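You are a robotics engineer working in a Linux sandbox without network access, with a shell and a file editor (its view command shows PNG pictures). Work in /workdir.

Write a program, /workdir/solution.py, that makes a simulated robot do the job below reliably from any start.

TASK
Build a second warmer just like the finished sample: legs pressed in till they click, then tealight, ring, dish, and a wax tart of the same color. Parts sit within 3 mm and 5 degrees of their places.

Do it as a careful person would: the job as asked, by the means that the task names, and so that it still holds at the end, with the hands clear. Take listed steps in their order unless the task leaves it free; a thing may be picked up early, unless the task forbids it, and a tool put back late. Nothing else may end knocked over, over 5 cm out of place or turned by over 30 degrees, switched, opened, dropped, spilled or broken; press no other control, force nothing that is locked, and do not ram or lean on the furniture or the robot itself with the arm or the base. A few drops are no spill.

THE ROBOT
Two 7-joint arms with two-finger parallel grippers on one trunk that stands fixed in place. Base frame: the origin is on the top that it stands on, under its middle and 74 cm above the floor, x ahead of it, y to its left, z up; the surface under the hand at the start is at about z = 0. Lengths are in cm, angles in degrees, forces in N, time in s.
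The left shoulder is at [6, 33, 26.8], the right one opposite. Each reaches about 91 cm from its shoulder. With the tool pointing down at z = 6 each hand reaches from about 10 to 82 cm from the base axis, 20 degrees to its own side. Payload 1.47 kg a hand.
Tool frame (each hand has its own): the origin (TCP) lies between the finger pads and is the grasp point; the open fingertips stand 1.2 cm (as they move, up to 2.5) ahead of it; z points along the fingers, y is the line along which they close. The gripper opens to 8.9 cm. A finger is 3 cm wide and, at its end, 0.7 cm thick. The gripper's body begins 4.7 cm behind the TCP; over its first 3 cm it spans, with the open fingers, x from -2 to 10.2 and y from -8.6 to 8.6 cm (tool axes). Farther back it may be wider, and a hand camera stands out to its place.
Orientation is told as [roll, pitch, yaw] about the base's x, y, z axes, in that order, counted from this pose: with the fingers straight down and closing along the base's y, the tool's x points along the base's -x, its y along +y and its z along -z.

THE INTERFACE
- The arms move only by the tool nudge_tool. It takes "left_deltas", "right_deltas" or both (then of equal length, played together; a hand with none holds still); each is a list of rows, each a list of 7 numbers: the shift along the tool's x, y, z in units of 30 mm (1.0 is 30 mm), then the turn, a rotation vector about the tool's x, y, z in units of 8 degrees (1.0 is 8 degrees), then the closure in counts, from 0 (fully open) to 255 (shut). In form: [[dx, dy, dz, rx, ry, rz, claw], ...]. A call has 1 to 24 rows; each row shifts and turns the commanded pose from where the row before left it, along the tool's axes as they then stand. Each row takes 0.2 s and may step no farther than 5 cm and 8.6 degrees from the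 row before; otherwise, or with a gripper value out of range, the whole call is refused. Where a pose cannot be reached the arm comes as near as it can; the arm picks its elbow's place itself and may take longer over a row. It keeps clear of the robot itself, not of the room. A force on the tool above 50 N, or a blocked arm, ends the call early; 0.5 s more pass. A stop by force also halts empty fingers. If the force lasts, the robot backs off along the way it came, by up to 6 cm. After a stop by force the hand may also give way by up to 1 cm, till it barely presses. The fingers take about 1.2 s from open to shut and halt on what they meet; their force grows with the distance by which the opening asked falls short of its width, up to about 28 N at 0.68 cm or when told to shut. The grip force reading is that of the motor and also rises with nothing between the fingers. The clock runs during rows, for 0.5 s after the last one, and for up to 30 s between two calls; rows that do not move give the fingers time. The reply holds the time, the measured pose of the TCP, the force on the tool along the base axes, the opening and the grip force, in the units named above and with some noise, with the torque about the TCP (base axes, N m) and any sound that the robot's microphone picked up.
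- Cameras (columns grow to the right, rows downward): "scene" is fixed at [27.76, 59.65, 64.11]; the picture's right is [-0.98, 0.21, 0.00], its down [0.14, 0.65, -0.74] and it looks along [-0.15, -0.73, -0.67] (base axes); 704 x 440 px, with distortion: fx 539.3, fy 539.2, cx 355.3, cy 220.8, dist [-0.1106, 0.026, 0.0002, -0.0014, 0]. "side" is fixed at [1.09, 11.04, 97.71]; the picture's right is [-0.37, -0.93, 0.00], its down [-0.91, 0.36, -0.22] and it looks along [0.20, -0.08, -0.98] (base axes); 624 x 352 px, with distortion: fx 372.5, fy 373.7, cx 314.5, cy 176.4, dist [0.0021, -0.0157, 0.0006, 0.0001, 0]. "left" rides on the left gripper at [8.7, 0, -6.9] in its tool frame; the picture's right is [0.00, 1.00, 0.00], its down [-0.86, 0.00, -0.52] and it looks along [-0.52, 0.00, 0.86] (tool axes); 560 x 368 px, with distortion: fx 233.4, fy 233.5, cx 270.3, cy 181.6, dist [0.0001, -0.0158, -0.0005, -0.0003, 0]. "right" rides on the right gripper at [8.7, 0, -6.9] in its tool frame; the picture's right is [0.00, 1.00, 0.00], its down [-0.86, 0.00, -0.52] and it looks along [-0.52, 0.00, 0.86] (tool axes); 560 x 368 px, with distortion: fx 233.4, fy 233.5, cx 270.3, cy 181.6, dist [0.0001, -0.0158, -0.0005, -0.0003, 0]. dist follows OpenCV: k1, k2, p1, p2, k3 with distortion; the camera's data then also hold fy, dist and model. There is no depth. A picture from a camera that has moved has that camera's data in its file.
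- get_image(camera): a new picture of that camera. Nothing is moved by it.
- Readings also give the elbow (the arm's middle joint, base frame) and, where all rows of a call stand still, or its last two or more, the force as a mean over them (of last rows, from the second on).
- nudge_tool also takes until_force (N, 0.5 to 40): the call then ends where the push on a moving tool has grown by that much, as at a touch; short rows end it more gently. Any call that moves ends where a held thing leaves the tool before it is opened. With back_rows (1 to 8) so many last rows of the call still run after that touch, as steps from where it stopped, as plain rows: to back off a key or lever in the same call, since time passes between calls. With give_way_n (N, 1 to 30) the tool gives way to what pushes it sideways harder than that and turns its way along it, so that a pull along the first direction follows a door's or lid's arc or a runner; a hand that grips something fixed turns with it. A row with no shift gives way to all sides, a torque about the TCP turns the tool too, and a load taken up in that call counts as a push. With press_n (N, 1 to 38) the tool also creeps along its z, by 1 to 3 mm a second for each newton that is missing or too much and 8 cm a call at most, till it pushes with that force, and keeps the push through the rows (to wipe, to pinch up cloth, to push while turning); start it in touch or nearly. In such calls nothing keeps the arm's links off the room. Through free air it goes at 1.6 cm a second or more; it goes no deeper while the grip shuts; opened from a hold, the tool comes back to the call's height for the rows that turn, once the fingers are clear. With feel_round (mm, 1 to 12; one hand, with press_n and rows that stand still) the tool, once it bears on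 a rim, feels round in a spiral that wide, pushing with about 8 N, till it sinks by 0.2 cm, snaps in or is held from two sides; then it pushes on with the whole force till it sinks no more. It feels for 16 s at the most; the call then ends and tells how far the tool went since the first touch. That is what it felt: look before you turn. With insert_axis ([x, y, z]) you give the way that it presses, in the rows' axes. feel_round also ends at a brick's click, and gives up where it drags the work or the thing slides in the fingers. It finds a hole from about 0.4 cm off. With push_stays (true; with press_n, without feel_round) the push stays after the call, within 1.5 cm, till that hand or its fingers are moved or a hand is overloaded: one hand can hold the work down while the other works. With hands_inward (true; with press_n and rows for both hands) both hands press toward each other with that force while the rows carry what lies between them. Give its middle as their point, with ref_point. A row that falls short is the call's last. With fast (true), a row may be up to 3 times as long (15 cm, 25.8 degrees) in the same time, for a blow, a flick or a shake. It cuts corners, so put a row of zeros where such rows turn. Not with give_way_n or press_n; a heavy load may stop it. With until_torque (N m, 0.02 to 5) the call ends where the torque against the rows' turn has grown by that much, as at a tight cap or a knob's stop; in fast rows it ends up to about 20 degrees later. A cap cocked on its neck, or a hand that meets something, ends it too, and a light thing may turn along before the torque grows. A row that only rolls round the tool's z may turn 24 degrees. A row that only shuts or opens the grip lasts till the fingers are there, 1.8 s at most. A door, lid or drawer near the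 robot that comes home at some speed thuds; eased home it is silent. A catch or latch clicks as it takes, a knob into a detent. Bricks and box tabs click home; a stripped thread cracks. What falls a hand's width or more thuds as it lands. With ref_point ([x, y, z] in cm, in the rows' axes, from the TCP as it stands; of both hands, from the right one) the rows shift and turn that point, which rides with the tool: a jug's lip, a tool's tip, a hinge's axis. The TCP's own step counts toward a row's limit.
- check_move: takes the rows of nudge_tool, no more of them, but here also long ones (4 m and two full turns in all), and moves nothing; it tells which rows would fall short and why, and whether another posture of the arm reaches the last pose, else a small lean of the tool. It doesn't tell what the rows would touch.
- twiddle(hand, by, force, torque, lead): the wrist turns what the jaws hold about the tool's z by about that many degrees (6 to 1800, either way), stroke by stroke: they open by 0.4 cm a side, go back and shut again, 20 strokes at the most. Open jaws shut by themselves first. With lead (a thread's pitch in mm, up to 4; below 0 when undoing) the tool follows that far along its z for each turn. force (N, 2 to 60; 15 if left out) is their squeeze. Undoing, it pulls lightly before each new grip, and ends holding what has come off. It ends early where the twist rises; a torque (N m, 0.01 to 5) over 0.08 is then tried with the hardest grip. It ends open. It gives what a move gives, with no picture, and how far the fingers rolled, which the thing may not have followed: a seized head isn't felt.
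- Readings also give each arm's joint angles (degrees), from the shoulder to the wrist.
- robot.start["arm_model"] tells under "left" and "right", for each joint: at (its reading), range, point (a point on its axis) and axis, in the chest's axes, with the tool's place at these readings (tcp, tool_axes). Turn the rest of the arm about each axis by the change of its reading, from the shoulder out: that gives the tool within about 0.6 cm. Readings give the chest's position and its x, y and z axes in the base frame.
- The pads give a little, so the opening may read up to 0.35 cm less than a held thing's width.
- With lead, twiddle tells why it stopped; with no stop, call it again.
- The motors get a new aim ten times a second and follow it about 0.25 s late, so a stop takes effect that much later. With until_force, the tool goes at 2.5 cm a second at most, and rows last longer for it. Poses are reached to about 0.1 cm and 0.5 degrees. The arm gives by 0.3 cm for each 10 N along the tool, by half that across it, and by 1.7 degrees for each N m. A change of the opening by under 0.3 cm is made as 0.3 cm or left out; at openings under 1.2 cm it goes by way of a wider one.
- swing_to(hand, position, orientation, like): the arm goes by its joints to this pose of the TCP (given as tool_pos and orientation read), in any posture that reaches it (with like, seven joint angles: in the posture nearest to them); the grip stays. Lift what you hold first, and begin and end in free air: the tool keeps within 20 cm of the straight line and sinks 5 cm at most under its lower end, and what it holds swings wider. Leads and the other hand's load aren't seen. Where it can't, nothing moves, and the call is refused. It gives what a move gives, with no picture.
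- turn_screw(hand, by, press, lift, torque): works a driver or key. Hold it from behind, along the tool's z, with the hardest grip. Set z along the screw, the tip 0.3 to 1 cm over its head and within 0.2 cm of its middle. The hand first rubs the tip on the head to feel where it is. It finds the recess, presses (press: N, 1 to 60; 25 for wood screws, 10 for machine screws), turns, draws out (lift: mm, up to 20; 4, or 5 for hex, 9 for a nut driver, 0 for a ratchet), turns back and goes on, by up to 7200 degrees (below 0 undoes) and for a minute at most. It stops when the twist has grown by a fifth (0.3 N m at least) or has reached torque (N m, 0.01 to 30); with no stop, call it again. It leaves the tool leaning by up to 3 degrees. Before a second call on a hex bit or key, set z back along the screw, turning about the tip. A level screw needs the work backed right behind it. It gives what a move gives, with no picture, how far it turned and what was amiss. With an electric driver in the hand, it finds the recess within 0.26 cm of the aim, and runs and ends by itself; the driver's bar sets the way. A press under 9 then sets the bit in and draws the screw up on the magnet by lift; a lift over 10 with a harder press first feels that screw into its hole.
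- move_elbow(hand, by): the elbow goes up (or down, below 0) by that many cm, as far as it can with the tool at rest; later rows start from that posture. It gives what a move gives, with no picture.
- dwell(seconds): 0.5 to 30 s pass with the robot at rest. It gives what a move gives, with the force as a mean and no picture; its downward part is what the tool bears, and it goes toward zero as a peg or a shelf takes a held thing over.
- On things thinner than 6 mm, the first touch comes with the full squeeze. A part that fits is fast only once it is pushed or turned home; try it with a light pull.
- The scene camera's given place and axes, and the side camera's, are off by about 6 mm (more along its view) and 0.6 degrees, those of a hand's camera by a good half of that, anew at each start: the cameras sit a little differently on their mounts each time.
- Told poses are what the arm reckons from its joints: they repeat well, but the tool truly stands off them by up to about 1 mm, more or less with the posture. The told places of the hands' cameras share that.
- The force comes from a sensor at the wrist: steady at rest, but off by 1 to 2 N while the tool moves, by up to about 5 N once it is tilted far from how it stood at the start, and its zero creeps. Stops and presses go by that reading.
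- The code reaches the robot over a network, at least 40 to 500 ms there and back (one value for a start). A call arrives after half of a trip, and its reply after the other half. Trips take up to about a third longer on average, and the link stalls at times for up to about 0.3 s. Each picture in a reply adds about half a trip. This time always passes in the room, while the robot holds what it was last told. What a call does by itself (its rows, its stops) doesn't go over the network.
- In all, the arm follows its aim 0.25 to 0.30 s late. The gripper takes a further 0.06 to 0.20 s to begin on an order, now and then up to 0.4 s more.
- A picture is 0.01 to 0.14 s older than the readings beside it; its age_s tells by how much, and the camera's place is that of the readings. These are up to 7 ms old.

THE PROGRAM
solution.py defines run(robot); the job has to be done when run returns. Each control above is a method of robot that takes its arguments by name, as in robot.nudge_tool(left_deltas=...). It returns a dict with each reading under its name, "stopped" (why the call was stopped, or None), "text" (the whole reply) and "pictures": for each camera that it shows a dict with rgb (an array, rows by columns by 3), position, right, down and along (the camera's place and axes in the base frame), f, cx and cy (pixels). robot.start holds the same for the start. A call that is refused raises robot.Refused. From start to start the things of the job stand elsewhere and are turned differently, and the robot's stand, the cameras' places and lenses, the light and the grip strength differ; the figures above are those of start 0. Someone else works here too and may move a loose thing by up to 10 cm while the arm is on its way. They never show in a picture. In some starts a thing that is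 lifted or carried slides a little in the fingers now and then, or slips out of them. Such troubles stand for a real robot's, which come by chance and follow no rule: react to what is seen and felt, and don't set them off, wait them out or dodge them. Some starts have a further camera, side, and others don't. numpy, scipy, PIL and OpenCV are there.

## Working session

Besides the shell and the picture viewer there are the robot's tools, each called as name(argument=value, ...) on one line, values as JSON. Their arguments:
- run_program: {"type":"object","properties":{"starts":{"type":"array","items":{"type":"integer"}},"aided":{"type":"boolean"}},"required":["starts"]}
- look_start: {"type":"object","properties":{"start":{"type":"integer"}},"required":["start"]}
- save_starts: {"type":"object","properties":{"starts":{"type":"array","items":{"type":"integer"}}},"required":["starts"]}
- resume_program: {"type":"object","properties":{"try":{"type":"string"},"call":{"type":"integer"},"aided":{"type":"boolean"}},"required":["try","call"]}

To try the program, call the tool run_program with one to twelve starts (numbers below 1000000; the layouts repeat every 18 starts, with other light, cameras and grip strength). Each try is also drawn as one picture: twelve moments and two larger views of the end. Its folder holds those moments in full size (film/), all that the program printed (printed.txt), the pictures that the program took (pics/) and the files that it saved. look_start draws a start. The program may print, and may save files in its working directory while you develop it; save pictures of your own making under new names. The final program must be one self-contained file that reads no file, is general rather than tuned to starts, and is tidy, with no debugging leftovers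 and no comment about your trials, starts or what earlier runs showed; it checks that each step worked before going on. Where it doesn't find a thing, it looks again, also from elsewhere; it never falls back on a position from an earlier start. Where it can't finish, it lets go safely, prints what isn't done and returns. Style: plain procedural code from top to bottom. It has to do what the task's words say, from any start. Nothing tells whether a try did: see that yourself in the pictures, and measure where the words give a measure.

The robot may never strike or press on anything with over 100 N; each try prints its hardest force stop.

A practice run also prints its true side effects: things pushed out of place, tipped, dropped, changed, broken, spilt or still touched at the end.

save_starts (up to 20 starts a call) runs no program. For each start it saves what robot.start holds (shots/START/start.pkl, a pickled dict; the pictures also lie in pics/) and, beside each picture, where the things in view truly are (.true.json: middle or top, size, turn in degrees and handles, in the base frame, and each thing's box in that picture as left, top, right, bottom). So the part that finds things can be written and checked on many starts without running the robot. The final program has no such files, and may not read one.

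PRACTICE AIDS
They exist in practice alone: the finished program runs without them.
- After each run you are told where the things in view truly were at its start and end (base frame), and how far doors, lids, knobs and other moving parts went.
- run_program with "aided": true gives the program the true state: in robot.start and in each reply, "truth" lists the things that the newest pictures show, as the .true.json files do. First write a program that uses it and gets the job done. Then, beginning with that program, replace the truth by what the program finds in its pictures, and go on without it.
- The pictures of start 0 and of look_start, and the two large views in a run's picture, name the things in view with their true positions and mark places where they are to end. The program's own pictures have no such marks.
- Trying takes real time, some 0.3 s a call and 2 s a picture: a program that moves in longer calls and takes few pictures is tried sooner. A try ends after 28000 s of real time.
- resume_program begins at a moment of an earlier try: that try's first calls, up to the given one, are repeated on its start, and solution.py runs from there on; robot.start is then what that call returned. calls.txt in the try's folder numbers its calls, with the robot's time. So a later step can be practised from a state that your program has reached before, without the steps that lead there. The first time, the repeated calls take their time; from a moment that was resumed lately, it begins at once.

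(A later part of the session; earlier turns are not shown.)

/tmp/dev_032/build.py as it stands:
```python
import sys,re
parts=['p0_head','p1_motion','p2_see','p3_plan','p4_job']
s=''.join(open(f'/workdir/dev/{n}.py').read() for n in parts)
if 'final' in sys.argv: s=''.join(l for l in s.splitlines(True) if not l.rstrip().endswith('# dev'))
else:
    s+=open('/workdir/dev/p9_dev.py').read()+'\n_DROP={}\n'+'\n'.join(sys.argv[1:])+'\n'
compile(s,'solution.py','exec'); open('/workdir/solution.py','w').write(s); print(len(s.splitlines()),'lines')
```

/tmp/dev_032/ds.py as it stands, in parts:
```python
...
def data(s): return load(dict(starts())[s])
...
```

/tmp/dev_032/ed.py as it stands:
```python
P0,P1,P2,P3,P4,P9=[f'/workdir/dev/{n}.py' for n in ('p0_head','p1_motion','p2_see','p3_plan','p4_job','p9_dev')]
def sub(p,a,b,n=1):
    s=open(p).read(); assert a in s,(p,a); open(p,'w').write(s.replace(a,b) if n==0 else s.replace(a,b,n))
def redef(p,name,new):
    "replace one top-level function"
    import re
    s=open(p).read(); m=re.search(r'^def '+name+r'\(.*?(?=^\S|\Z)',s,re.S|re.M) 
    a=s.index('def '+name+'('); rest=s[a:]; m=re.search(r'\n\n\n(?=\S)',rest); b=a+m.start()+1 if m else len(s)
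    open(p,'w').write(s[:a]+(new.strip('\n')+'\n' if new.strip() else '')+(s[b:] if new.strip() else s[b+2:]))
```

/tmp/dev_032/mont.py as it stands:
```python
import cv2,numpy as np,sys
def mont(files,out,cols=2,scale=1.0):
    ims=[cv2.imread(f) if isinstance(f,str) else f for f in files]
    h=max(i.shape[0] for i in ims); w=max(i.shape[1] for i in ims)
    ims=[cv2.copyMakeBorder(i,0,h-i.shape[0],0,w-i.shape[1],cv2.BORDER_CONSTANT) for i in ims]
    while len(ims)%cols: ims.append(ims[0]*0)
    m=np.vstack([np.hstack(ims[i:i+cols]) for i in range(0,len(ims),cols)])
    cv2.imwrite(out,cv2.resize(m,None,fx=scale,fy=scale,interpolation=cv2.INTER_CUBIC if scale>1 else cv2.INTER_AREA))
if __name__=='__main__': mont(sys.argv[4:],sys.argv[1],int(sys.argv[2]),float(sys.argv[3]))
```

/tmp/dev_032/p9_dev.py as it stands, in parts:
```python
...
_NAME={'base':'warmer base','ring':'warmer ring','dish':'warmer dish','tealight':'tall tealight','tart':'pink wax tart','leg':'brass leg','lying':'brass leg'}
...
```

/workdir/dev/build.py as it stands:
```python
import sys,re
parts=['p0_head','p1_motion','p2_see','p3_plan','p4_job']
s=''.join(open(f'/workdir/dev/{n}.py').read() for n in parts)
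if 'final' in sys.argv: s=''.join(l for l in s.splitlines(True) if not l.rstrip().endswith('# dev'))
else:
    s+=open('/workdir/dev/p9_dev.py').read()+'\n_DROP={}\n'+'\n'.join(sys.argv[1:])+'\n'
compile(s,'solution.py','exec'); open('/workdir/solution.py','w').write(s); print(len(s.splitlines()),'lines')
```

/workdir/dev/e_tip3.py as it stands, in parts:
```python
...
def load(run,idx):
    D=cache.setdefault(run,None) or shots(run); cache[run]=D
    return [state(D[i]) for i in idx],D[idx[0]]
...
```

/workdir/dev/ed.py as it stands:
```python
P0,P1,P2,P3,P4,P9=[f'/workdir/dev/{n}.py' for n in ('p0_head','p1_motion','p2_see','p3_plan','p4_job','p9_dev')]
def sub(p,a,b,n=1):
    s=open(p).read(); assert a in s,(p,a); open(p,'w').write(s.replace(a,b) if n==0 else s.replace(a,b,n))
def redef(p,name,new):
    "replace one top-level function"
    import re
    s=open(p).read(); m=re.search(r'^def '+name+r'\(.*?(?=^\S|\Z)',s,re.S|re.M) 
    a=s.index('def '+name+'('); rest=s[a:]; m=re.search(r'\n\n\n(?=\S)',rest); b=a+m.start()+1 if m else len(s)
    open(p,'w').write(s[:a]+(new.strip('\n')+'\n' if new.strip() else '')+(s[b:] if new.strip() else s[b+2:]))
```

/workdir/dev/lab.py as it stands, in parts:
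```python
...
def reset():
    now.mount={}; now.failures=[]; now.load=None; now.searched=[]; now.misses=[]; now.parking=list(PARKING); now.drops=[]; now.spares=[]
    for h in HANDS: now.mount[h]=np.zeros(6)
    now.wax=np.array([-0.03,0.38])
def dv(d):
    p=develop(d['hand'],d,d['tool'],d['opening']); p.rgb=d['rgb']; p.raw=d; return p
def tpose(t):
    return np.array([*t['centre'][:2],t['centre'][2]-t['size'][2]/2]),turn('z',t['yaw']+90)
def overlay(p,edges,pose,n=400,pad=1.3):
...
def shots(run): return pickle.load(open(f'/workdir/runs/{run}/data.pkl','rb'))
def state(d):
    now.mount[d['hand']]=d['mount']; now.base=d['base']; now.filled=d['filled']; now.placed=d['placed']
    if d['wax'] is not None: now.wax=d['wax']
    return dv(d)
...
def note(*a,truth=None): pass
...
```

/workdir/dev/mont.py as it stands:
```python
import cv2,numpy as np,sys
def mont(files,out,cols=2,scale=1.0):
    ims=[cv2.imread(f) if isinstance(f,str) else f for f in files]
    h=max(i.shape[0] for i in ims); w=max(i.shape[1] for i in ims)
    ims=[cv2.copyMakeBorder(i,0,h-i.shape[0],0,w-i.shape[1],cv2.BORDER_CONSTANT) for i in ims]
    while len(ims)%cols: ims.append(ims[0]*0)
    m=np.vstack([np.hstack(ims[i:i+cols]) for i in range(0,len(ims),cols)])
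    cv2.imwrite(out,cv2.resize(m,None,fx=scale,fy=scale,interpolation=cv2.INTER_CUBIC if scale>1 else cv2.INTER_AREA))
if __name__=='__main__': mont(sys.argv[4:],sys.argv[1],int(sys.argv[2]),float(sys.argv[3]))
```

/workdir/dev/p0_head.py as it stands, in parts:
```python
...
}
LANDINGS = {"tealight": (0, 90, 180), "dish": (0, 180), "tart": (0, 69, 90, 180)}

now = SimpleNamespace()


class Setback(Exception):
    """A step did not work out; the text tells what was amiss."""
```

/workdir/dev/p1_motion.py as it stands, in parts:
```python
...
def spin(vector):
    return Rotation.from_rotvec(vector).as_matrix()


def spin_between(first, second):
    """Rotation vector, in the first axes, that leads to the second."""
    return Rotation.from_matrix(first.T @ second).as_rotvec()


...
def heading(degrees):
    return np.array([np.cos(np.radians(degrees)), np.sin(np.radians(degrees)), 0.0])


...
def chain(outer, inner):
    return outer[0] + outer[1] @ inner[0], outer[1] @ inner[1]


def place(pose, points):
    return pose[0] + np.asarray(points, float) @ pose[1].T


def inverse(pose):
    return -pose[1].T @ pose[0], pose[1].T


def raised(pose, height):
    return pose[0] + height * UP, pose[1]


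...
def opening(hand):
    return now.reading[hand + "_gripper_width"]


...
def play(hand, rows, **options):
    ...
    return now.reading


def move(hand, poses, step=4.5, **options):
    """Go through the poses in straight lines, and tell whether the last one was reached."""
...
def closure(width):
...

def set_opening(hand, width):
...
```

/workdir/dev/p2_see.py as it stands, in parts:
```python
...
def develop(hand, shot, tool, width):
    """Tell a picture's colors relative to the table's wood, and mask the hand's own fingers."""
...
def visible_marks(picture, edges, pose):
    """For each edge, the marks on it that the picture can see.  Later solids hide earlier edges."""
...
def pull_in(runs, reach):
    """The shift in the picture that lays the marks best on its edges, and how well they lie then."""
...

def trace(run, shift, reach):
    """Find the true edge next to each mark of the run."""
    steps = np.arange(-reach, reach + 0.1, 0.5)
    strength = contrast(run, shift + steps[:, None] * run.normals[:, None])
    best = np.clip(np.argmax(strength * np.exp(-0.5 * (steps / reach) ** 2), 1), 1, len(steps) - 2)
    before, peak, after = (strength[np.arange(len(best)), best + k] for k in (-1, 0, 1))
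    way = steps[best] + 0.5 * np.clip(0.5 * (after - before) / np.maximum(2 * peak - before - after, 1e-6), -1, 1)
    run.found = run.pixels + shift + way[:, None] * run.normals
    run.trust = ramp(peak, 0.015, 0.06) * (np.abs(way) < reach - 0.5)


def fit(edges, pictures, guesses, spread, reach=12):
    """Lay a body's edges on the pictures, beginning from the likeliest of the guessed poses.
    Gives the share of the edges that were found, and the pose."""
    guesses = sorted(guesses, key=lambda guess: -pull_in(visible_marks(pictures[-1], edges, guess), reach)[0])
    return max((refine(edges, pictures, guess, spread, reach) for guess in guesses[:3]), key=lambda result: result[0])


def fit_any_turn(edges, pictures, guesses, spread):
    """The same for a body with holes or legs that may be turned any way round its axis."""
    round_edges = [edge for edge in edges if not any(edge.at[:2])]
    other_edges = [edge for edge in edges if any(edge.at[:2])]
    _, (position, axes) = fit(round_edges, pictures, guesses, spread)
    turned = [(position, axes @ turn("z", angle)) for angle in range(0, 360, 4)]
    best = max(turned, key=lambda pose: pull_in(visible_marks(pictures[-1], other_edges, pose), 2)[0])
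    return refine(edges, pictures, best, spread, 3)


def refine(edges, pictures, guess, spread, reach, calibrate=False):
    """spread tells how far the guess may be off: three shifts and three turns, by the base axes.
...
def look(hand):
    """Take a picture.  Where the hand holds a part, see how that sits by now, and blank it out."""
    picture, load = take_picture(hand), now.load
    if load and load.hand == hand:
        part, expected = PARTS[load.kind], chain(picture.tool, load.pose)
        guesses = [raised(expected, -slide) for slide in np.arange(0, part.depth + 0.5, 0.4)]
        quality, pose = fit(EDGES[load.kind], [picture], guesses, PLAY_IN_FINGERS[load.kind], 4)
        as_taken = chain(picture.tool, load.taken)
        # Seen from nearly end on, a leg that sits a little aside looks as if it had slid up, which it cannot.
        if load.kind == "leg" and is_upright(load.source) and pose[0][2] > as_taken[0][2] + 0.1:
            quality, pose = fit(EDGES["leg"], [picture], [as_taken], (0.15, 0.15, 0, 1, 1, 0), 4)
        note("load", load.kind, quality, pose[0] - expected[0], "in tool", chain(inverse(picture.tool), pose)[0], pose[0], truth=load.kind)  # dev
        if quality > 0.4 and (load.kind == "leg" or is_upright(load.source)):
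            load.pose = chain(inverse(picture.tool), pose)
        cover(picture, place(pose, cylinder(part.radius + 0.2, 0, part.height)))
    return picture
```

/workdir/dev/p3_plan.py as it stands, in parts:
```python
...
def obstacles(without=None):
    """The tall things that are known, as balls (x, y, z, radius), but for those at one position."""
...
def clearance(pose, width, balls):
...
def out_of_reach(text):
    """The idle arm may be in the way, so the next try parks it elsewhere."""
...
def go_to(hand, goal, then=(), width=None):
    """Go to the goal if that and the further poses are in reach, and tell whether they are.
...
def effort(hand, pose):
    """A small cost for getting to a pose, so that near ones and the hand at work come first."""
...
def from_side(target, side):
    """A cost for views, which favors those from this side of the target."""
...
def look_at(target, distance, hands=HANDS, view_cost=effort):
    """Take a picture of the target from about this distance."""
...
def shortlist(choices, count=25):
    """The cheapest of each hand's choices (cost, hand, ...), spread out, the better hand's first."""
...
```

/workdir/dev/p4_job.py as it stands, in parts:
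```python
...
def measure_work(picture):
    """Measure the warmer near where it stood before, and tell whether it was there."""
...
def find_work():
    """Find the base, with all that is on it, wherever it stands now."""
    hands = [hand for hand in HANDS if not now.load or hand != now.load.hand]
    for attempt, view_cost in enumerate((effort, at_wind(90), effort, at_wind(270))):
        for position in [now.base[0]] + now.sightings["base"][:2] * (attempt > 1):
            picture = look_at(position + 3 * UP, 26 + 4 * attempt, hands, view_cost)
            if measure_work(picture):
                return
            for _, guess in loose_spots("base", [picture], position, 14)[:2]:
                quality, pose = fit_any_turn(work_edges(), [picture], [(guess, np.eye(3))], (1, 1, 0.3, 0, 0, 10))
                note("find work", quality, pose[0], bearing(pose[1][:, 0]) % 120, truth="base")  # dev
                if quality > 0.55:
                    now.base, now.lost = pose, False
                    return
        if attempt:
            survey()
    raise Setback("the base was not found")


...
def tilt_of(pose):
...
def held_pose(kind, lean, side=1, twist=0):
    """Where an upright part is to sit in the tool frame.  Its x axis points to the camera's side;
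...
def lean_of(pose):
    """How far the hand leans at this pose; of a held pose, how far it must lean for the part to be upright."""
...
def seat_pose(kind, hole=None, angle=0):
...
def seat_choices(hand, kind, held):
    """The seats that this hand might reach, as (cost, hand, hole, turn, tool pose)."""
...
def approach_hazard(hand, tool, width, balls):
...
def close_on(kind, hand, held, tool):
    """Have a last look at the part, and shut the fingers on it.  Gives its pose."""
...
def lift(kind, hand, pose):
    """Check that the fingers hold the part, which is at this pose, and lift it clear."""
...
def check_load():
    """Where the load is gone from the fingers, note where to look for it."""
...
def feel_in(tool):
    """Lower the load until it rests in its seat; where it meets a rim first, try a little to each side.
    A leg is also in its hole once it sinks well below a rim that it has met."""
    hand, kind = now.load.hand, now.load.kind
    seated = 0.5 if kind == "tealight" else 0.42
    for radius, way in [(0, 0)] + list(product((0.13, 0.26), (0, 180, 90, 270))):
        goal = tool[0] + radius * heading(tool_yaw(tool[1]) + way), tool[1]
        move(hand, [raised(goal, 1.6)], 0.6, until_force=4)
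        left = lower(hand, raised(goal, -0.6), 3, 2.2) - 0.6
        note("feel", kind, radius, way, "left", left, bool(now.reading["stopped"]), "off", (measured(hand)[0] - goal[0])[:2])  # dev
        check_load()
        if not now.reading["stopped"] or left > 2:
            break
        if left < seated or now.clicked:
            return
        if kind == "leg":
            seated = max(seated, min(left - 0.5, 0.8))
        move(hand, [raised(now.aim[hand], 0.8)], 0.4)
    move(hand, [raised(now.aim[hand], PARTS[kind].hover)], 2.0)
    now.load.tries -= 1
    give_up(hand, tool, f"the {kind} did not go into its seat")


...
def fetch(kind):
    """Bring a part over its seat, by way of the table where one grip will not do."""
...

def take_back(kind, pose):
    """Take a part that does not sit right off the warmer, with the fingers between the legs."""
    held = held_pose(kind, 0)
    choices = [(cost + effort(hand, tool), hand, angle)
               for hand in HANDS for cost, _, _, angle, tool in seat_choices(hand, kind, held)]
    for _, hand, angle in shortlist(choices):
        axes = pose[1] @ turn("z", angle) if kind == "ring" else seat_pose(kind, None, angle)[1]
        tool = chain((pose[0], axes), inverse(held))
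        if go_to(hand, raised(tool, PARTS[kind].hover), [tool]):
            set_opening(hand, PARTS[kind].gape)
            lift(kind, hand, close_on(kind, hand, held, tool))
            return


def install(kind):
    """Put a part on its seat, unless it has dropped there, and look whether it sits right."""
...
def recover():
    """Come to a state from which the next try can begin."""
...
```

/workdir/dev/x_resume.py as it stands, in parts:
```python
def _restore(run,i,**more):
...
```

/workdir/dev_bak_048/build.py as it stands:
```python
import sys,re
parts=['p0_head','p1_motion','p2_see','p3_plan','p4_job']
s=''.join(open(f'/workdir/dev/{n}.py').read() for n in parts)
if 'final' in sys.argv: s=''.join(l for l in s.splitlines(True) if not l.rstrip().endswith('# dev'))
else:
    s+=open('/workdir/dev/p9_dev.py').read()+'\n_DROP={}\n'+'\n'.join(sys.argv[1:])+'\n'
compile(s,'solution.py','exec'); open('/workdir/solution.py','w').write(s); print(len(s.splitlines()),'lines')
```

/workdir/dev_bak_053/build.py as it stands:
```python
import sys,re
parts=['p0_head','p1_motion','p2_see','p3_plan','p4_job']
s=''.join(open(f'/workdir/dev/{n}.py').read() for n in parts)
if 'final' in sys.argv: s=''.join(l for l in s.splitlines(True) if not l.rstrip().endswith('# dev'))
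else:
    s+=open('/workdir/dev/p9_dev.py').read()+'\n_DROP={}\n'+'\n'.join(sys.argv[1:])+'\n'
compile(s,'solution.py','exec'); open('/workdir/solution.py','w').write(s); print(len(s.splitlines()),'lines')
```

```bash
cd /workdir; cat > dev/x_loop.py <<'EOF'
_rg=np.random.default_rng(_SEED); _armed=[0]
def _truth_of(kind):
    seen={}
    for cam in ('scene','right','left'):
        for t in now.robot.get_image(camera=cam).get('truth') or []:
            if t['name']==_NAME[kind]: seen=t
        if seen: break
    return seen and f"{np.round((np.array(seen['centre'])-now.base[0]*[1,1,0])@now.base[1],1)} tilt {seen['tilt']} z {seen['foot_top_z']}"
_sos=set_on_seat
def set_on_seat(tool):
    hand,kind=now.load.hand,now.load.kind
    if not (_armed[0] and kind==_KIND): return _sos(tool)
    _armed[0]=0
    h=_rg.uniform(1.8,PARTS[kind].hover) if _rg.random()<.7 else PARTS[kind].hover
    off=np.r_[_rg.normal(size=2)*_OFF,0]*(1 if kind!='tealight' or h>9 else .3); rot=np.radians(_rg.normal(size=3)*[4,4,5])*(min(h/3,2))*(kind!='tealight' or h>9)
    part=chain(tool,now.load.pose); part=(part[0]+off+h*UP,spin(rot)@part[1])
    move(hand,[chain(part,inverse(now.load.pose))],2.0,until_force=5)
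    claw=closure(opening(hand)+0.6); play(hand,[[0]*6+[claw]]*3+[[0]*6+[255]]*8)
    now.robot.dwell(seconds=2.5)
    note('LOOP drop h',h,'off',off[:2],'rot',np.degrees(rot),'->',_truth_of(kind))
    check_load(); return _sos(tool)
def _try(step,*a):
    for attempt in range(6):
        try:
            if attempt: recover()
            check_load(); step(*a); return True
        except (Setback,now.robot.Refused) as e:
            note('setback',e)
            if 'was not found' in str(e): return False
    return False
def install(kind):
    if kind in now.placed: return
    if kind!=_KIND: return _in(kind)
    for rep in range(_REPS):
        _armed[0]=1; now.drops=[]; now.failures=[]; now.searched=[]; t=now.reading['t']
        ok=_try(_in,kind); note('LOOP end',ok,round(now.reading['t']-t),'s',_truth_of(kind))
        if not ok or kind=='tart': break
        now.placed.remove(kind); now.sightings[kind]=[]
        if rep<_REPS-1 and not _try(_off,kind): break
    raise KeyboardInterrupt
def _off(kind):
    if now.load: return
    held=held_pose(kind,0)
    choices=[(cost+effort(hand,tool),hand,tool) for hand in HANDS for cost,_,_,angle,tool in seat_choices(hand,kind,held)]
    for _,hand,tool in shortlist(choices):
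        if go_to(hand,raised(tool,PARTS[kind].hover),[tool]):
            set_opening(hand,PARTS[kind].gape); lift(kind,hand,close_on(kind,hand,held,tool)); return
_run1=run
def run(robot):
    try: _run1(robot)
    except KeyboardInterrupt: pass
print=lambda *a,**k: _print(*a,**k) if 'file' in k else note('PRINT',*a)
EOF
cat > dev/loop.sh <<'EOF'
#!/bin/bash
# loop.sh RUN SHOT KIND SEED REPS OFF
cd /workdir; python3 dev/build.py "$(cat dev/x_resume.py)" "_RESTORE=lambda: _restore('$1',$2)" "_KIND='$3'; _SEED=$4; _REPS=$5; _OFF=$6" "$(cat dev/x_loop.py)"
EOF
chmod +x dev/loop.sh; grep -n "seated" runs/055_start191/log.txt runs/055_start189/log.txt | cut -c1-90; for r in 191 189; do grep get_image runs/055_start$r/calls.txt | awk '{printf "#%d:%s ",NR-1,$1}'; echo; done
```

```text
runs/055_start191/log.txt:34:306 #29 seated tealight 0.74 [0.07 0.10 0.00] 2.66 [24.34 -8.
runs/055_start191/log.txt:42:352 #33 seated ring 0.87 [-0.02 -0.02 0.02] 0.46 [24.20 -8.23
runs/055_start191/log.txt:50:398 #37 seated dish 0.92 [0.03 -0.01 0.00] 0.49 [24.31 -8.24 
runs/055_start191/log.txt:58:453 #41 seated tart 0.77 [0.01 0.06 -0.01] 2.92 [24.35 -8.19 
runs/055_start189/log.txt:34:337 #29 seated tealight 0.56 [-0.00 0.02 0.01] 1.05 [18.99 4.
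runs/055_start189/log.txt:42:388 #33 seated ring 0.78 [0.02 -0.01 0.03] 0.67 [19.01 4.59 9
runs/055_start189/log.txt:60:544 #40 seated dish 0.91 [-0.02 -0.00 -0.02] 0.47 [18.94 4.58
runs/055_start189/log.txt:68:590 #44 seated tart 0.86 [-0.07 -0.14 0.00] 2.60 [18.83 4.48 
#0:11 #1:15 #2:19 #3:23 #4:32 #5:36 #6:40 #7:44 #8:48 #9:53 #10:58 #11:63 #12:68 #13:77 #14:81 #15:85 #16:89 #17:93 #18:99 #19:108 #20:125 #21:131 #22:140 #23:158 #24:166 #25:176 #26:191 #27:197 #28:207 #29:219 #30:223 #31:228 #32:237 #33:249 #34:253 #35:262 #36:271 #37:283 #38:287 #39:292 #40:302 #41:314 #42:318 
#0:11 #1:15 #2:19 #3:23 #4:32 #5:36 #6:40 #7:44 #8:48 #9:52 #10:56 #11:60 #12:64 #13:73 #14:78 #15:83 #16:88 #17:92 #18:98 #19:107 #20:124 #21:132 #22:142 #23:159 #24:167 #25:177 #26:194 #27:199 #28:208 #29:221 #30:226 #31:231 #32:240 #33:253 #34:258 #35:285 #36:302 #37:311 #38:344 #39:364 #40:377 #41:382 #42:388 #43:398 #44:411 #45:416 
```

```bash
cd /workdir; python3 - <<'EOF'
import sys; sys.path.insert(0,'dev')
from ed import *
sub(P0,'''"tart": (0, 69, 90, 180)}
''','''"tart": (0, 69, 90, 180)}

# Where a part may come to rest on the warmer: its distance from the axis, its height and its outward tilt.
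PERCHES = {
    "tealight": ((0, 1.65, 0), (1.0, 2.1, -12), (3.6, 2.4, 0)),
    "ring": ((0, 10.9, 0), (1.3, 10.3, 7), (1.3, 10.3, -7), (4.6, 3.2, 12), (8.8, 1.1, 18)),
    "dish": ((0, 8.8, 0), (0.3, 9.0, -12), (0.6, 9.4, -25)),
}
''')
sub(P2,'''def trace(run, shift, reach):''','''def match(edges, pictures, pose, reach):
    return sum(pull_in(visible_marks(picture, edges, pose), reach)[0] for picture in pictures)


def trace(run, shift, reach):''')
sub(P2,"-pull_in(visible_marks(pictures[-1], edges, guess), reach)[0])","-match(edges, pictures, guess, reach))")
sub(P2,"pull_in(visible_marks(pictures[-1], other_edges, pose), 2)[0])","match(other_edges, pictures, pose, 2))")
redef(P4,'inspect','''
def sits_right(kind, picture):
    """Whether the picture shows the part on its seat."""
    now.placed.append(kind)
    measure_work(picture)
    now.placed.pop()
    seat = seat_pose(kind)
    quality, pose = fit(EDGES[kind], [picture], [seat], (0.3, 0.3, 0.1, 5, 5, 3 * (kind == "ring")))
    note("seated", kind, quality, pose[0] - seat[0], tilt_of(pose), pose[0], truth=kind)  # dev
    in_place = gap(pose[0], seat[0]) < 0.3 and pose[0][2] < seat[0][2] + 0.35 and tilt_of(pose) < 5
    return quality > 0.45 and (in_place or kind == "tart")


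def recognize_perched(kind, pictures):
    """The pose of a part that lies askew on the warmer or leans on it, or None."""
    guesses = [chain(now.base, (radius * heading(way) + height * UP, spin(np.radians(tilt) * heading(way + 90))))
               for radius, height, tilt in PERCHES[kind] for way in range(0, 360, 30 if radius else 360)]
    spread = 1, 1, 0.6, 8, 8, 10 * (kind == "ring")
    quality, pose = (fit_any_turn if kind == "ring" else fit)(EDGES[kind], pictures, guesses, spread)
    note("perched", kind, quality, chain(inverse(now.base), pose)[0], tilt_of(pose), pose[0], truth=kind)  # dev
    return pose if quality > 0.45 else None
''')
redef(P4,'take_back','''
def take_back(kind, pose):
    """Take a part that does not sit right off the warmer."""
    part, balls = PARTS[kind], obstacles()
    choices = [(cost + approach_hazard(hand, tool, part.gape, balls) + effort(hand, tool), hand, held, tool)
               for (cost, held, _, tools), hand in product(grips(kind, pose), HANDS) for tool in tools]
    for _, hand, held, tool in shortlist(choices):
        if go_to(hand, raised(tool, part.hover), [tool]):
            note("take back", kind, hand, _, "lean", lean_of(tool), clearance(tool, part.gape, balls))  # dev
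            set_opening(hand, part.gape)
            now.lost = True
            lift(kind, hand, close_on(kind, hand, held, tool))
            return
    out_of_reach(f"no hand can reach the {kind}")
''')
redef(P4,'install','''
def install(kind):
    """Put a part on its seat, unless it has dropped there, and look whether it sits right."""
    if not now.on_warmer:
        set_on_seat(fetch(kind)[2])
    pictures = []
    for way in (None, 0, 120, 240):
        top = seat_pose(kind)[0] + PARTS[kind].height * UP
        pictures.append(look_at(top, 22, HANDS, effort if way is None else from_side(top, heading(way))))
        if sits_right(kind, pictures[-1]):
            now.placed.append(kind)
            now.on_warmer = False
            return
        if now.lost:
            find_work()
    pose = kind in PERCHES and recognize_perched(kind, pictures)
    if pose:
        take_back(kind, pose)
    else:
        now.on_warmer = False
        now.sightings[kind].append(now.base[0])
    raise Setback(f"the {kind} did not sit right")
''')
EOF
dev/loop.sh 055_start191 30 ring 1 8 0.4
```

```text
2065 lines
```

resume_program(try="055_start191", call=223, aided=true)

```text
start 191: the program ran to its end; ended at 674 s after 252 calls; force stops 0; side effects: none; picture: runs/059_start191/film.png
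truly, at the start (base frame, cm): warmer base middle [24.2, -8.1, 1.2], turned 5.0 degrees; tall tealight middle [24.8, 5.4, 1.1], turned -36.0 degrees; warmer ring middle [38.1, -26.7, 0.4], turned 52.0 degrees; warmer dish middle [23.6, -46.9, 1.3], turned 127.0 degrees; pink wax tart middle [52.5, 12.6, 0.9], turned -79.0 degrees; brass leg middle [33.1, 16.3, 5.9], turned -79.0 degrees; brass leg middle [34.0, 11.4, 5.9], turned -79.0 degrees; brass leg middle [35.0, 6.5, 5.9], turned -79.0 degrees; leg block middle [34.0, 11.4, 1.0], turned -79.0 degrees; sample warmer middle [45.0, -12.0, 7.7], turned -90.0 degrees; green wax tart middle [34.0, -37.0, 0.9], turned -90.0 degrees; ring rest middle [26.5, -27.0, 0.5], turned -90.0 degrees; leaflet middle [55.6, -50.0, 13.3], turned 90.0 degrees; teal party t-shirt middle [76.4, 23.0, 0.2], its own corners (two of the hem, then the upper outer ends) [[99.5, 39.7, 0.2], [99.5, 6.4, 0.2], [64.9, -2.2, 0.3], [64.9, 48.2, 0.3]], the middle of its top edge [56.1, 23.0, 0.2], 100% lying open; carousel turntable middle [73.0, -22.0, 10.3], turned 90.0 degrees
truly, at the end (base frame, cm): warmer base middle [24.2, -8.1, 1.2], turned 5.0 degrees; tall tealight middle [24.2, -8.2, 2.7], turned -17.0 degrees; warmer ring middle [21.9, 9.6, 0.4], turned -93.0 degrees; warmer dish middle [23.6, -46.9, 1.3], turned 127.0 degrees; pink wax tart middle [52.5, 12.6, 0.9], turned -79.0 degrees; brass leg middle [23.9, -4.5, 6.3], turned -44.0 degrees; brass leg middle [21.3, -10.2, 6.3], turned -134.0 degrees; brass leg middle [27.5, -9.7, 6.3], turned -105.0 degrees; leg block middle [34.0, 11.4, 1.0], turned -79.0 degrees; sample warmer middle [45.0, -12.0, 7.7], turned -90.0 degrees; ring rest middle [26.5, -27.0, 0.5], turned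 -90.0 degrees; green wax tart middle [34.0, -37.0, 0.9], turned -90.0 degrees
```

```bash
cd /workdir; cat > dev/ll.sh <<'EOF'
#!/bin/bash
d=$(ls -d /workdir/runs/* | tail -1); echo $d; grep -E "${1:-LOOP|perched|take back|setback|pregrasp|dropped}" $d/log.txt | cut -c1-${2:-170}
EOF
chmod +x dev/ll.sh; dev/ll.sh
```

```text
/workdir/runs/059_start191
389 #9 setback no hand can reach the ring 
423 #11 pregrasp ring 0.98 [38.17 -26.73 -0.01]  | err [0.07 -0.03 -0.01] tilt 0 yaw 22
446 #13 LOOP drop h 9.12 off [0.13 -0.52] rot [7.24 3.57 -5.37] -> [-19.8   2.9   3. ] tilt 144 z [-0.9, 6.8] 
446 #13 setback the ring slipped out of the fingers 
471 #17 perched ring 0.19 [1.94 -2.94 5.10] 13.89 [24.74 -11.52 5.06]  | err [17.24 -14.32 2.56] tilt 145 yaw 77
471 #17 setback the ring did not sit right 
561 #31 pregrasp ring 0.75 [6.89 2.58 2.62]  | err [-0.81 -0.22 0.12] tilt 146 yaw 77
617 #33 setback the ring did not go into its seat 
665 #35 setback the ring did not go into its seat 
673 #36 setback the ring slipped out of the fingers 
673 #36 LOOP end False 290 s [-10.   14.3   0.4] tilt 180 z [0.0, 0.8] 
```

```bash
cd /workdir; cut -c1-200 runs/059_start191/log.txt | awk '$1<425 || $1>540' | grep -v " work "; awk '$1>345 && $1<392' runs/059_start191/moves.txt | cut -c1-330 | head -12; python3 - <<'EOF'
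exec(open('/workdir/dev/lab.py').read())
from mont import mont
D=shots('059_start191')
mont([D[i]['rgb'][...,::-1].copy() for i in (30,31,32,33,34,35)],'/tmp/m1.png',3,0.85)
EOF
```

```text
373 #7 survey [44.80 -12.10 0.00] [-0.03 0.39] standing 0 base 0.62 [25. -8.] leg 0.05 [21. -0.] tealight 0.31 [ 76. -64.] ring 0.95 [ 38. -26.] dish 0.95 [ 24. -47.] tart 0.91 [52. 13.] 
389 #9 recognize ring 0.98 [37.89 -26.08 -0.43]  | err [-0.21 0.62 -0.43] tilt 0 yaw 22
389 #9 setback no hand can reach the ring 
415 #10 recognize ring 0.97 [38.14 -26.75 0.03]  | err [0.04 -0.05 0.03] tilt 0 yaw 22
422 #10 grip ring right cost 1.57 yaw -68.61 lean 0.42 crowd 1.14 at [1.62 2.81 2.65] True 
423 #11 pregrasp ring 0.98 [38.17 -26.73 -0.01]  | err [0.07 -0.03 -0.01] tilt 0 yaw 22
553 #30 recognize ring 0.67 [6.71 3.33 1.77]  | err [-0.99 0.53 -0.73] tilt 146 yaw 77
560 #30 grip ring left cost 2.19 yaw -160.16 lean 31.64 crowd 0.28 at [-0.00 -3.25 2.65] True 
561 #31 pregrasp ring 0.75 [6.89 2.58 2.62]  | err [-0.81 -0.22 0.12] tilt 146 yaw 77
574 #32 load ring 0.08 [0.01 -0.12 -0.78] in tool [0.08 -3.17 3.40] [24.33 -8.27 18.32]  | err [0.03 -0.17 -0.88] tilt 176 yaw 43
576 #33 load ring 0.13 [-0.03 -0.25 -0.99] in tool [0.10 -3.03 3.61] [23.83 -7.97 18.02]  | err [-0.07 -0.27 -1.08] tilt 176 yaw 43
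582 #33 feel ring 0 0 left 1.57 True off [0.04 -0.01] 
586 #33 feel ring 0.13 0 left 1.56 True off [0.03 0.01] 
590 #33 feel ring 0.13 180 left 1.58 True off [-0.04 -0.04] 
594 #33 feel ring 0.13 90 left 1.58 True off [0.03 0.00] 
598 #33 feel ring 0.13 270 left 1.57 True off [0.01 -0.00] 
602 #33 feel ring 0.26 0 left 1.28 True off [-0.15 0.03] 
606 #33 feel ring 0.26 180 left 1.53 True off [0.09 -0.07] 
610 #33 feel ring 0.26 90 left 1.56 True off [0.01 -0.00] 
614 #33 feel ring 0.26 270 left 1.60 True off [-0.02 -0.01] 
617 #33 setback the ring did not go into its seat 
622 #34 load ring 0.12 [-0.26 0.00 -0.06] in tool [0.23 -3.12 2.67] [23.55 -7.84 18.90]  | err [-0.25 -0.04 0.20] tilt 176 yaw 47
624 #35 load ring 0.30 [-0.02 0.22 0.16] in tool [-0.09 -3.07 2.46] [24.66 -7.38 19.17]  | err [-0.04 0.22 0.47] tilt 176 yaw 47
630 #35 feel ring 0 0 left 1.90 True off [0.06 -0.04] 
634 #35 feel ring 0.13 0 left 1.87 True off [-0.01 -0.12] 
638 #35 feel ring 0.13 180 left 1.84 True off [0.04 0.00] 
643 #35 feel ring 0.13 90 left 1.61 True off [0.02 0.01] 
647 #35 feel ring 0.13 270 left 1.68 True off [0.02 -0.05] 
651 #35 feel ring 0.26 0 left 1.60 True off [-0.02 0.05] 
654 #35 feel ring 0.26 180 left 1.69 True off [0.00 0.01] 
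658 #35 feel ring 0.26 90 left 1.63 True off [-0.00 -0.02] 
662 #35 feel ring 0.26 270 left 1.70 True off [-0.01 -0.06] 
665 #35 setback the ring did not go into its seat 
671 #36 load ring 0.13 [-0.09 -0.13 0.46] in tool [0.15 -3.18 2.15] [21.92 7.90 9.94]  | err [-0.18 -1.20 1.34] tilt 159 yaw 114
673 #36 set down ring left 7.44 [22.00 8.00 0.00] 
673 #36 setback the ring slipped out of the fingers 
673 #36 LOOP end False 290 s [-10.   14.3   0.4] tilt 180 z [0.0, 0.8] 
673 #36 cpu 21.76 
346.5 check left 7 [34.  8. 38.] 0.0 [33, 34, 35, 36, 37, 38, 38] every row is in reach
352.2 left 24 {} [27.89, 32.76, 36.39] [0.2, 16.4, 87.5] F [0.3, -0.2, -0.4] w 8.87 q56 9 97 el 50  
356.2 left 12 {} [34.27, 8.2, 38.18] [0.0, 24.8, 0.4] F [0.2, 0.1, -0.5] w 8.87 q56 14 110 el 56  
357.1 left 1 {'until_force': 7} [34.01, 8.01, 37.95] [0.1, 25.3, -0.1] F [0.3, 0.1, -0.5] w 8.87 q56 14 110 el 56  
357.1 check left 5 [36. 40. 38.] -210.0 [38, 38, 38, 38, 38] every row is in reach
363.6 left 22 {} [36.06, 39.91, 37.91] [0.2, 25.0, 149.7] F [0.2, -0.7, -0.3] w 8.87 q56 15 75 el 51  
364.5 left 1 {'until_force': 7} [36.06, 39.9, 37.92] [0.2, 25.0, 149.7] F [0.1, -0.7, -0.1] w 8.87 q56 15 75 el 51  
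364.5 check left 4 [34. 24. 38.] -150.0 [38, 38, 38, 38] every row is in reach
367.8 left 9 {} [34.03, 23.9, 38.0] [0.0, 25.2, -149.9] F [-0.3, -0.6, 0.2] w 8.87 q56 26 82 el 41  
368.7 left 1 {'until_force': 7} [34.02, 24.03, 37.96] [0.0, 25.1, -150.0] F [0.1, -0.5, -0.1] w 8.87 q56 25 82 el 41  
368.7 check left 4 [30. 50. 38.] -90.0 [38, 38, 38, 38] every row is in reach
371.8 left 9 {} [29.95, 49.98, 37.9] [0.1, 24.5, -89.8] F [0.5, -0.3, -0.1] w 8.87 q56 10 79 el 46  
```

View /tmp/m1.png

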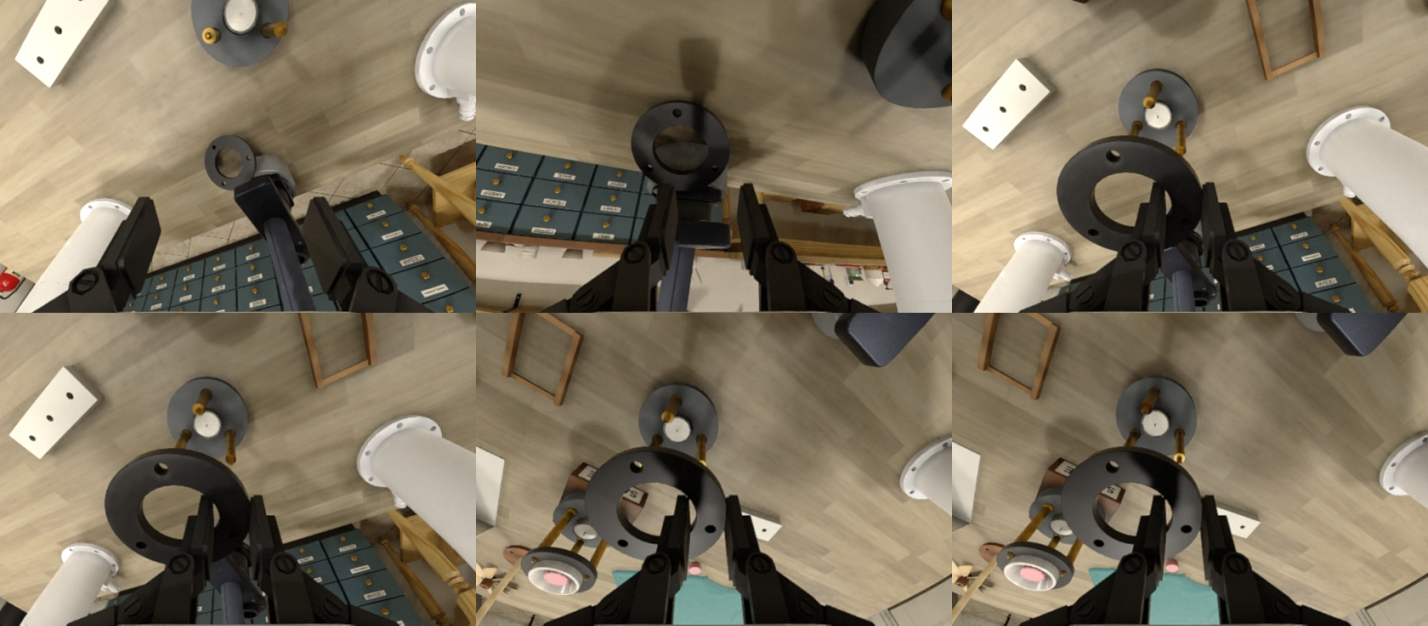

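```bash
cd /workdir; python3 - <<'EOF'
import sys; sys.path.insert(0,'dev')
from ed import *
sub(P2,"def fit_any_turn(edges, pictures, guesses, spread):","def fit_any_turn(edges, pictures, guesses, spread, most=60):")
sub(P2,'''"""The same for a body with holes or legs that may be turned any way round its axis."""''','''"""The same for a body with holes or legs, whose turn round its axis may be off by this much at most."""''')
sub(P2,"for angle in range(0, 360, 4)]","for angle in range(-most, most, 4)]")
sub(P4,"[(guess, np.eye(3))], (1, 1, 0.3, 0, 0, 10))","[(guess, np.eye(3))], (1, 1, 0.3, 0, 0, 10), 180)")
sub(P2,'''        note("load", load.kind''','''        if load.kind == "ring" and quality < 0.65:
            guesses += [(expected[0], spin(0.2 * heading(way)) @ expected[1]) for way in range(0, 360, 45)]
            wider = fit_any_turn(EDGES["ring"], [picture], guesses, (0.5, 0.5, 0.5, 8, 8, 8))
            quality, pose = wider if wider[0] > quality else (quality, pose)
        note("load", load.kind''')
sub(P4,'''        if not now.reading["stopped"] or left > 2:
''','''        if not now.reading["stopped"] or left > (1.25 if kind == "ring" and now.load.tries > 1 else 2):
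''')
sub(P4,'''    A leg is also in its hole once it sinks well below a rim that it has met."""''','''    A leg is also in its hole once it sinks well below a rim that it has met.  A ring that lands on
    the tips of the pins may have slid in the fingers, so it is first looked at again."""''')
EOF
cat > /tmp/t.py <<'EOF'
exec(open('/workdir/dev/lab.py').read())
from mont import mont
def note(*a,truth=None): print(*[np.round(x,2) if not isinstance(x,str) else x for x in a])
D=shots('059_start191'); out=[]
for i in (32,33,34,35,36):
    d=D[i]; p=state(d); take_picture=lambda h: state(d)
    now.load=SimpleNamespace(kind='ring',hand=d['hand'],pose=d['load'][1],taken=d['load'][1],source=(np.zeros(3),np.eye(3)))
    look(d['hand']); pose=chain(p.tool,now.load.pose); t=[t for t in d['truth'] if t['name']=='warmer ring'][0]
    print('   ',place(pose,0.4*UP)-t['centre'],tilt_of(pose),t['tilt']); out.append(overlay(p,EDGES['ring'],pose,300))
from pics import pics as plist, shot as pshot
L=plist('054_start189'); now.mount['right']=np.array([-0.12,0.01,-0.91,-0.008,0,0])
for k in (32,33,34,35):
    d=pshot(L[k][2]); d['opening']=2.45; p=dv(d); take_picture=lambda h: dv(d); h=held_pose('ring',0,-1,0)
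    now.load=SimpleNamespace(kind='ring',hand='right',pose=h,taken=h,source=(np.zeros(3),np.eye(3)))
    look('right'); print('   ',np.degrees(spin_between(h[1],now.load.pose[1]))); out.append(overlay(p,EDGES['ring'],chain(p.tool,now.load.pose),300))
mont(out,'/tmp/m1.png',5)
EOF
python3 /tmp/t.py
```

```text
load ring 0.8 [-0.53  0.34 -0.12] in tool [-0.6  -3.35  2.73] [23.79 -7.81 18.98]
    [-0.48  0.28 -0.22] 3.8126956270715886 176
load ring 0.78 [-0.54  0.34 -0.1 ] in tool [-0.61 -3.34  2.72] [23.32 -7.38 18.91]
    [-0.55  0.31 -0.19] 3.8528249527297285 176
load ring 0.77 [ 0.49  0.62 -0.44] in tool [-0.73 -3.03  3.06] [24.29 -7.22 18.51]
    [ 0.47  0.57 -0.19] 4.179201814203346 176
load ring 0.75 [ 0.47  0.59 -0.45] in tool [-0.7  -3.04  3.07] [25.15 -7.01 18.56]
    [ 0.42  0.57 -0.14] 4.13338757966944 176
load ring 0.2 [0.17 0.31 0.18] in tool [-0.29 -3.44  2.43] [22.17  8.33  9.66]
    [-0.1  -1.08  0.88] 0.1778287117276301 159
load ring 0.81 [-0.02  0.03  0.03] in tool [ 0.03 -3.27  2.62] [18.92  4.5  19.13]
    [-0.28  0.79 -0.95]
load ring 0.83 [ 0.01  0.03 -0.08] in tool [-0.01 -3.28  2.72] [19.    4.52 19.07]
    [-0.55  0.02 -8.35]
load ring 0.78 [ 0.01  0.03 -0.08] in tool [-0.01 -3.28  2.73] [18.86  4.57 19.3 ]
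    [-0.53  0.26 -8.32]
load ring 0.76 [ 0.01  0.01 -0.41] in tool [-0.   -3.26  3.06] [19.01  4.51 18.7 ]
    [-0.78 -0.22 -8.23]
```

View /tmp/m1.png

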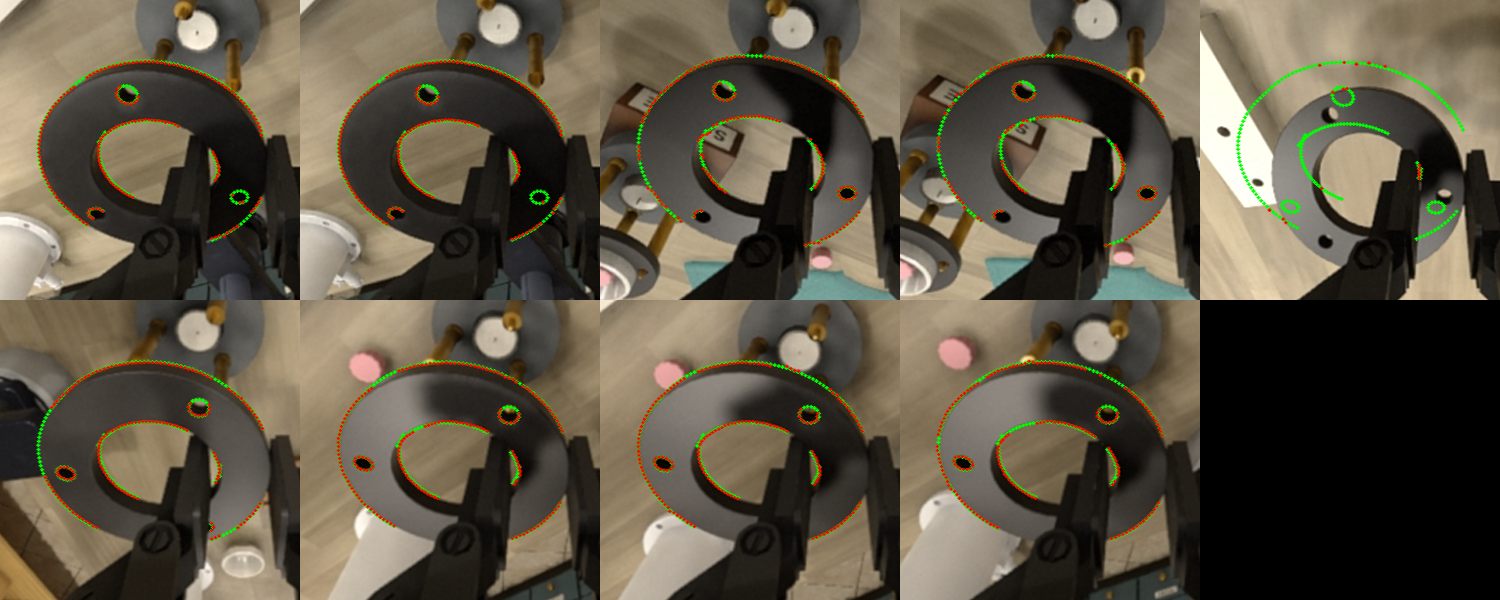

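```bash
cd /workdir; python3 - <<'EOF'
import sys; sys.path.insert(0,'dev')
from ed import *
sub('/workdir/dev/x_resume.py',"    d=D[i];","""    for h in HANDS:
        if not now.mount[h].any():
            S=[d for d in D[9:18] if d['hand']==h][:4]
            note('recal',h,refine(EDGES['base'],[develop(h,d,d['tool'],d['opening']) for d in S],(S[0]['base'][0]*[1,1,0],S[0]['base'][1]),(1,1,0,0,0,10),22,calibrate=True)[0],now.mount[h])
    d=D[i];""")
EOF
grep calibrate runs/055_start191/log.txt | cut -c1-100; python3 -c "
import pickle
print([ (d['hand'],d['mount'].round(2)) for d in pickle.load(open('runs/059_start191/data.pkl','rb'))[32:33]])"; dev/loop.sh 055_start191 30 ring 2 8 0.4
```

```text
100 #12 calibrate left 0.93 [-0.17 -0.44 -0.52 -0.00 0.01 -0.00] [24.22 -7.96 0.00]  | err [0.02 0.1
136 #16 calibrate right 0.94 [-0.04 0.01 -0.15 -0.00 0.00 -0.00] [24.26 -8.12 0.00]  | err [0.06 -0.
[('left', array([0., 0., 0., 0., 0., 0.]))]
2074 lines
```

resume_program(try="055_start191", call=223, aided=true)

```text
start 191: the program ran to its end; ended at 621 s after 234 calls; force stops 0; side effects: none; picture: runs/060_start191/film.png
truly, at the start (base frame, cm): warmer base middle [24.2, -8.1, 1.2], turned 5.0 degrees; tall tealight middle [24.8, 5.4, 1.1], turned -36.0 degrees; warmer ring middle [38.1, -26.7, 0.4], turned 52.0 degrees; warmer dish middle [23.6, -46.9, 1.3], turned 127.0 degrees; pink wax tart middle [52.5, 12.6, 0.9], turned -79.0 degrees; brass leg middle [33.1, 16.3, 5.9], turned -79.0 degrees; brass leg middle [34.0, 11.4, 5.9], turned -79.0 degrees; brass leg middle [35.0, 6.5, 5.9], turned -79.0 degrees; leg block middle [34.0, 11.4, 1.0], turned -79.0 degrees; sample warmer middle [45.0, -12.0, 7.7], turned -90.0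 degrees; green wax tart middle [34.0, -37.0, 0.9], turned -90.0 degrees; ring rest middle [26.5, -27.0, 0.5], turned -90.0 degrees; leaflet middle [55.6, -50.0, 13.3], turned 90.0 degrees; teal party t-shirt middle [76.4, 23.0, 0.2], its own corners (two of the hem, then the upper outer ends) [[99.5, 39.7, 0.2], [99.5, 6.4, 0.2], [64.9, -2.2, 0.3], [64.9, 48.2, 0.3]], the middle of its top edge [56.1, 23.0, 0.2], 100% lying open; carousel turntable middle [73.0, -22.0, 10.3], turned 90.0 degrees
truly, at the end (base frame, cm): warmer base middle [24.2, -8.1, 1.2], turned 5.0 degrees; tall tealight middle [24.6, -8.2, 3.3], turned -18.0 degrees; warmer ring middle [19.8, -10.7, 2.7], turned 22.0 degrees; warmer dish middle [23.6, -46.9, 1.3], turned 127.0 degrees; pink wax tart middle [52.5, 12.6, 0.9], turned -79.0 degrees; brass leg middle [23.9, -4.6, 6.3], turned -44.0 degrees; brass leg middle [21.2, -10.2, 6.3], turned -134.0 degrees; brass leg middle [27.4, -9.6, 6.3], turned -105.0 degrees; sample warmer middle [45.0, -12.0, 7.7], turned -90.0 degrees; leg block middle [34.0, 11.4, 1.0], turned -79.0 degrees; ring rest middle [26.5, -27.0, 0.5], turned -90.0 degrees; green wax tart middle [34.0, -37.0, 0.9], turned -90.0 degrees
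```

```bash
cd /workdir; dev/ll.sh "recal|LOOP|perched|take back|setback|dropped" 150
```

```text
/workdir/runs/060_start191
316 #-1 recal left 0.93 [-0.17 -0.44 -0.52 -0.00 0.01 -0.00] 
415 #11 LOOP drop h 4.10 off [-0.17 -0.98] rot [9.83 6.25 -2.22] -> [-2.9 -4.3  2.7] tilt 27 z [0.0, 5.4] 
415 #11 setback the ring slipped out of the fingers 
459 #19 perched ring 0.72 [-2.72 -3.98 2.40] 26.74 [20.03 -10.45 2.44]  | err [0.23 0.25 0.14] tilt 27 yaw 112
459 #19 setback no hand can reach the ring 
504 #24 perched ring 0.79 [-2.73 -3.93 2.47] 26.55 [20.10 -10.60 2.48]  | err [0.30 0.10 0.18] tilt 27 yaw 112
504 #24 setback no hand can reach the ring 
544 #30 perched ring 0.75 [-2.75 -3.96 2.46] 26.53 [20.09 -10.59 2.49]  | err [0.29 0.11 0.19] tilt 27 yaw 112
544 #30 setback no hand can reach the ring 
580 #35 perched ring 0.76 [-2.74 -3.96 2.45] 26.54 [20.08 -10.59 2.48]  | err [0.28 0.11 0.18] tilt 27 yaw 112
580 #35 setback no hand can reach the ring 
619 #41 perched ring 0.76 [-2.75 -3.92 2.45] 26.54 [20.09 -10.58 2.49]  | err [0.29 0.12 0.19] tilt 27 yaw 112
619 #41 setback no hand can reach the ring 
619 #41 LOOP end False 238 s [-3.  -4.2  2.7] tilt 27 z [0.0, 5.4] 
```

```bash
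cd /workdir; python3 - <<'EOF'
exec(open('/workdir/dev/lab.py').read())
from mont import mont
D=shots('060_start191')
mont([D[i]['rgb'][60:290,150:400,::-1].copy() for i in (12,13,14,15,16,17,18,19)],'/tmp/m1.png',4,1.4)
for i in (11,12,19): print([(t['name'],t['centre'],t['tilt']) for t in D[i]['truth'] if 'tealight' in t['name']])
EOF
grep " work " runs/060_start191/log.txt | cut -c1-60 | head -14
```

```text
[('tall tealight', [24.2, -8.1, 2.7], 0)]
[('tall tealight', [24.6, -8.2, 3.3], 24)]
[('tall tealight', [24.6, -8.2, 3.3], 24)]
380 #8 work 0.89 [24.18 -7.97 0.02] 95.41  | err [-0.02 0.13
407 #11 work 0.93 [24.22 -7.96 0.00] 95.43  | err [0.02 0.14
425 #12 work 0.41 [24.16 -7.95 -0.02] 95.50  | err [-0.04 0.
429 #13 work 0.73 [24.18 -7.97 0.02] 95.24  | err [-0.02 0.1
433 #14 work 0.42 [24.16 -7.97 -0.04] 95.42  | err [-0.04 0.
437 #15 work 0.68 [24.19 -7.99 -0.01] 95.32  | err [-0.01 0.
444 #16 work 0.38 [24.24 -7.99 0.01] 95.80  | err [0.04 0.11
451 #17 work 0.72 [24.19 -7.97 0.03] 95.32  | err [-0.01 0.1
455 #18 work 0.39 [24.17 -7.97 0.01] 95.40  | err [-0.03 0.1
459 #19 work 0.72 [24.17 -7.97 0.03] 95.24  | err [-0.03 0.1
479 #20 work 0.44 [24.22 -8.20 -0.05] 94.99  | err [0.02 -0.
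484 #21 work 0.50 [24.20 -8.17 0.01] 94.94  | err [0.00 -0.0
489 #22 work 0.44 [24.26 -8.21 -0.02] 94.89  | err [0.06 -0.
497 #23 work 0.40 [24.23 -8.10 -0.07] 94.69  | err [0.03 -0.
```

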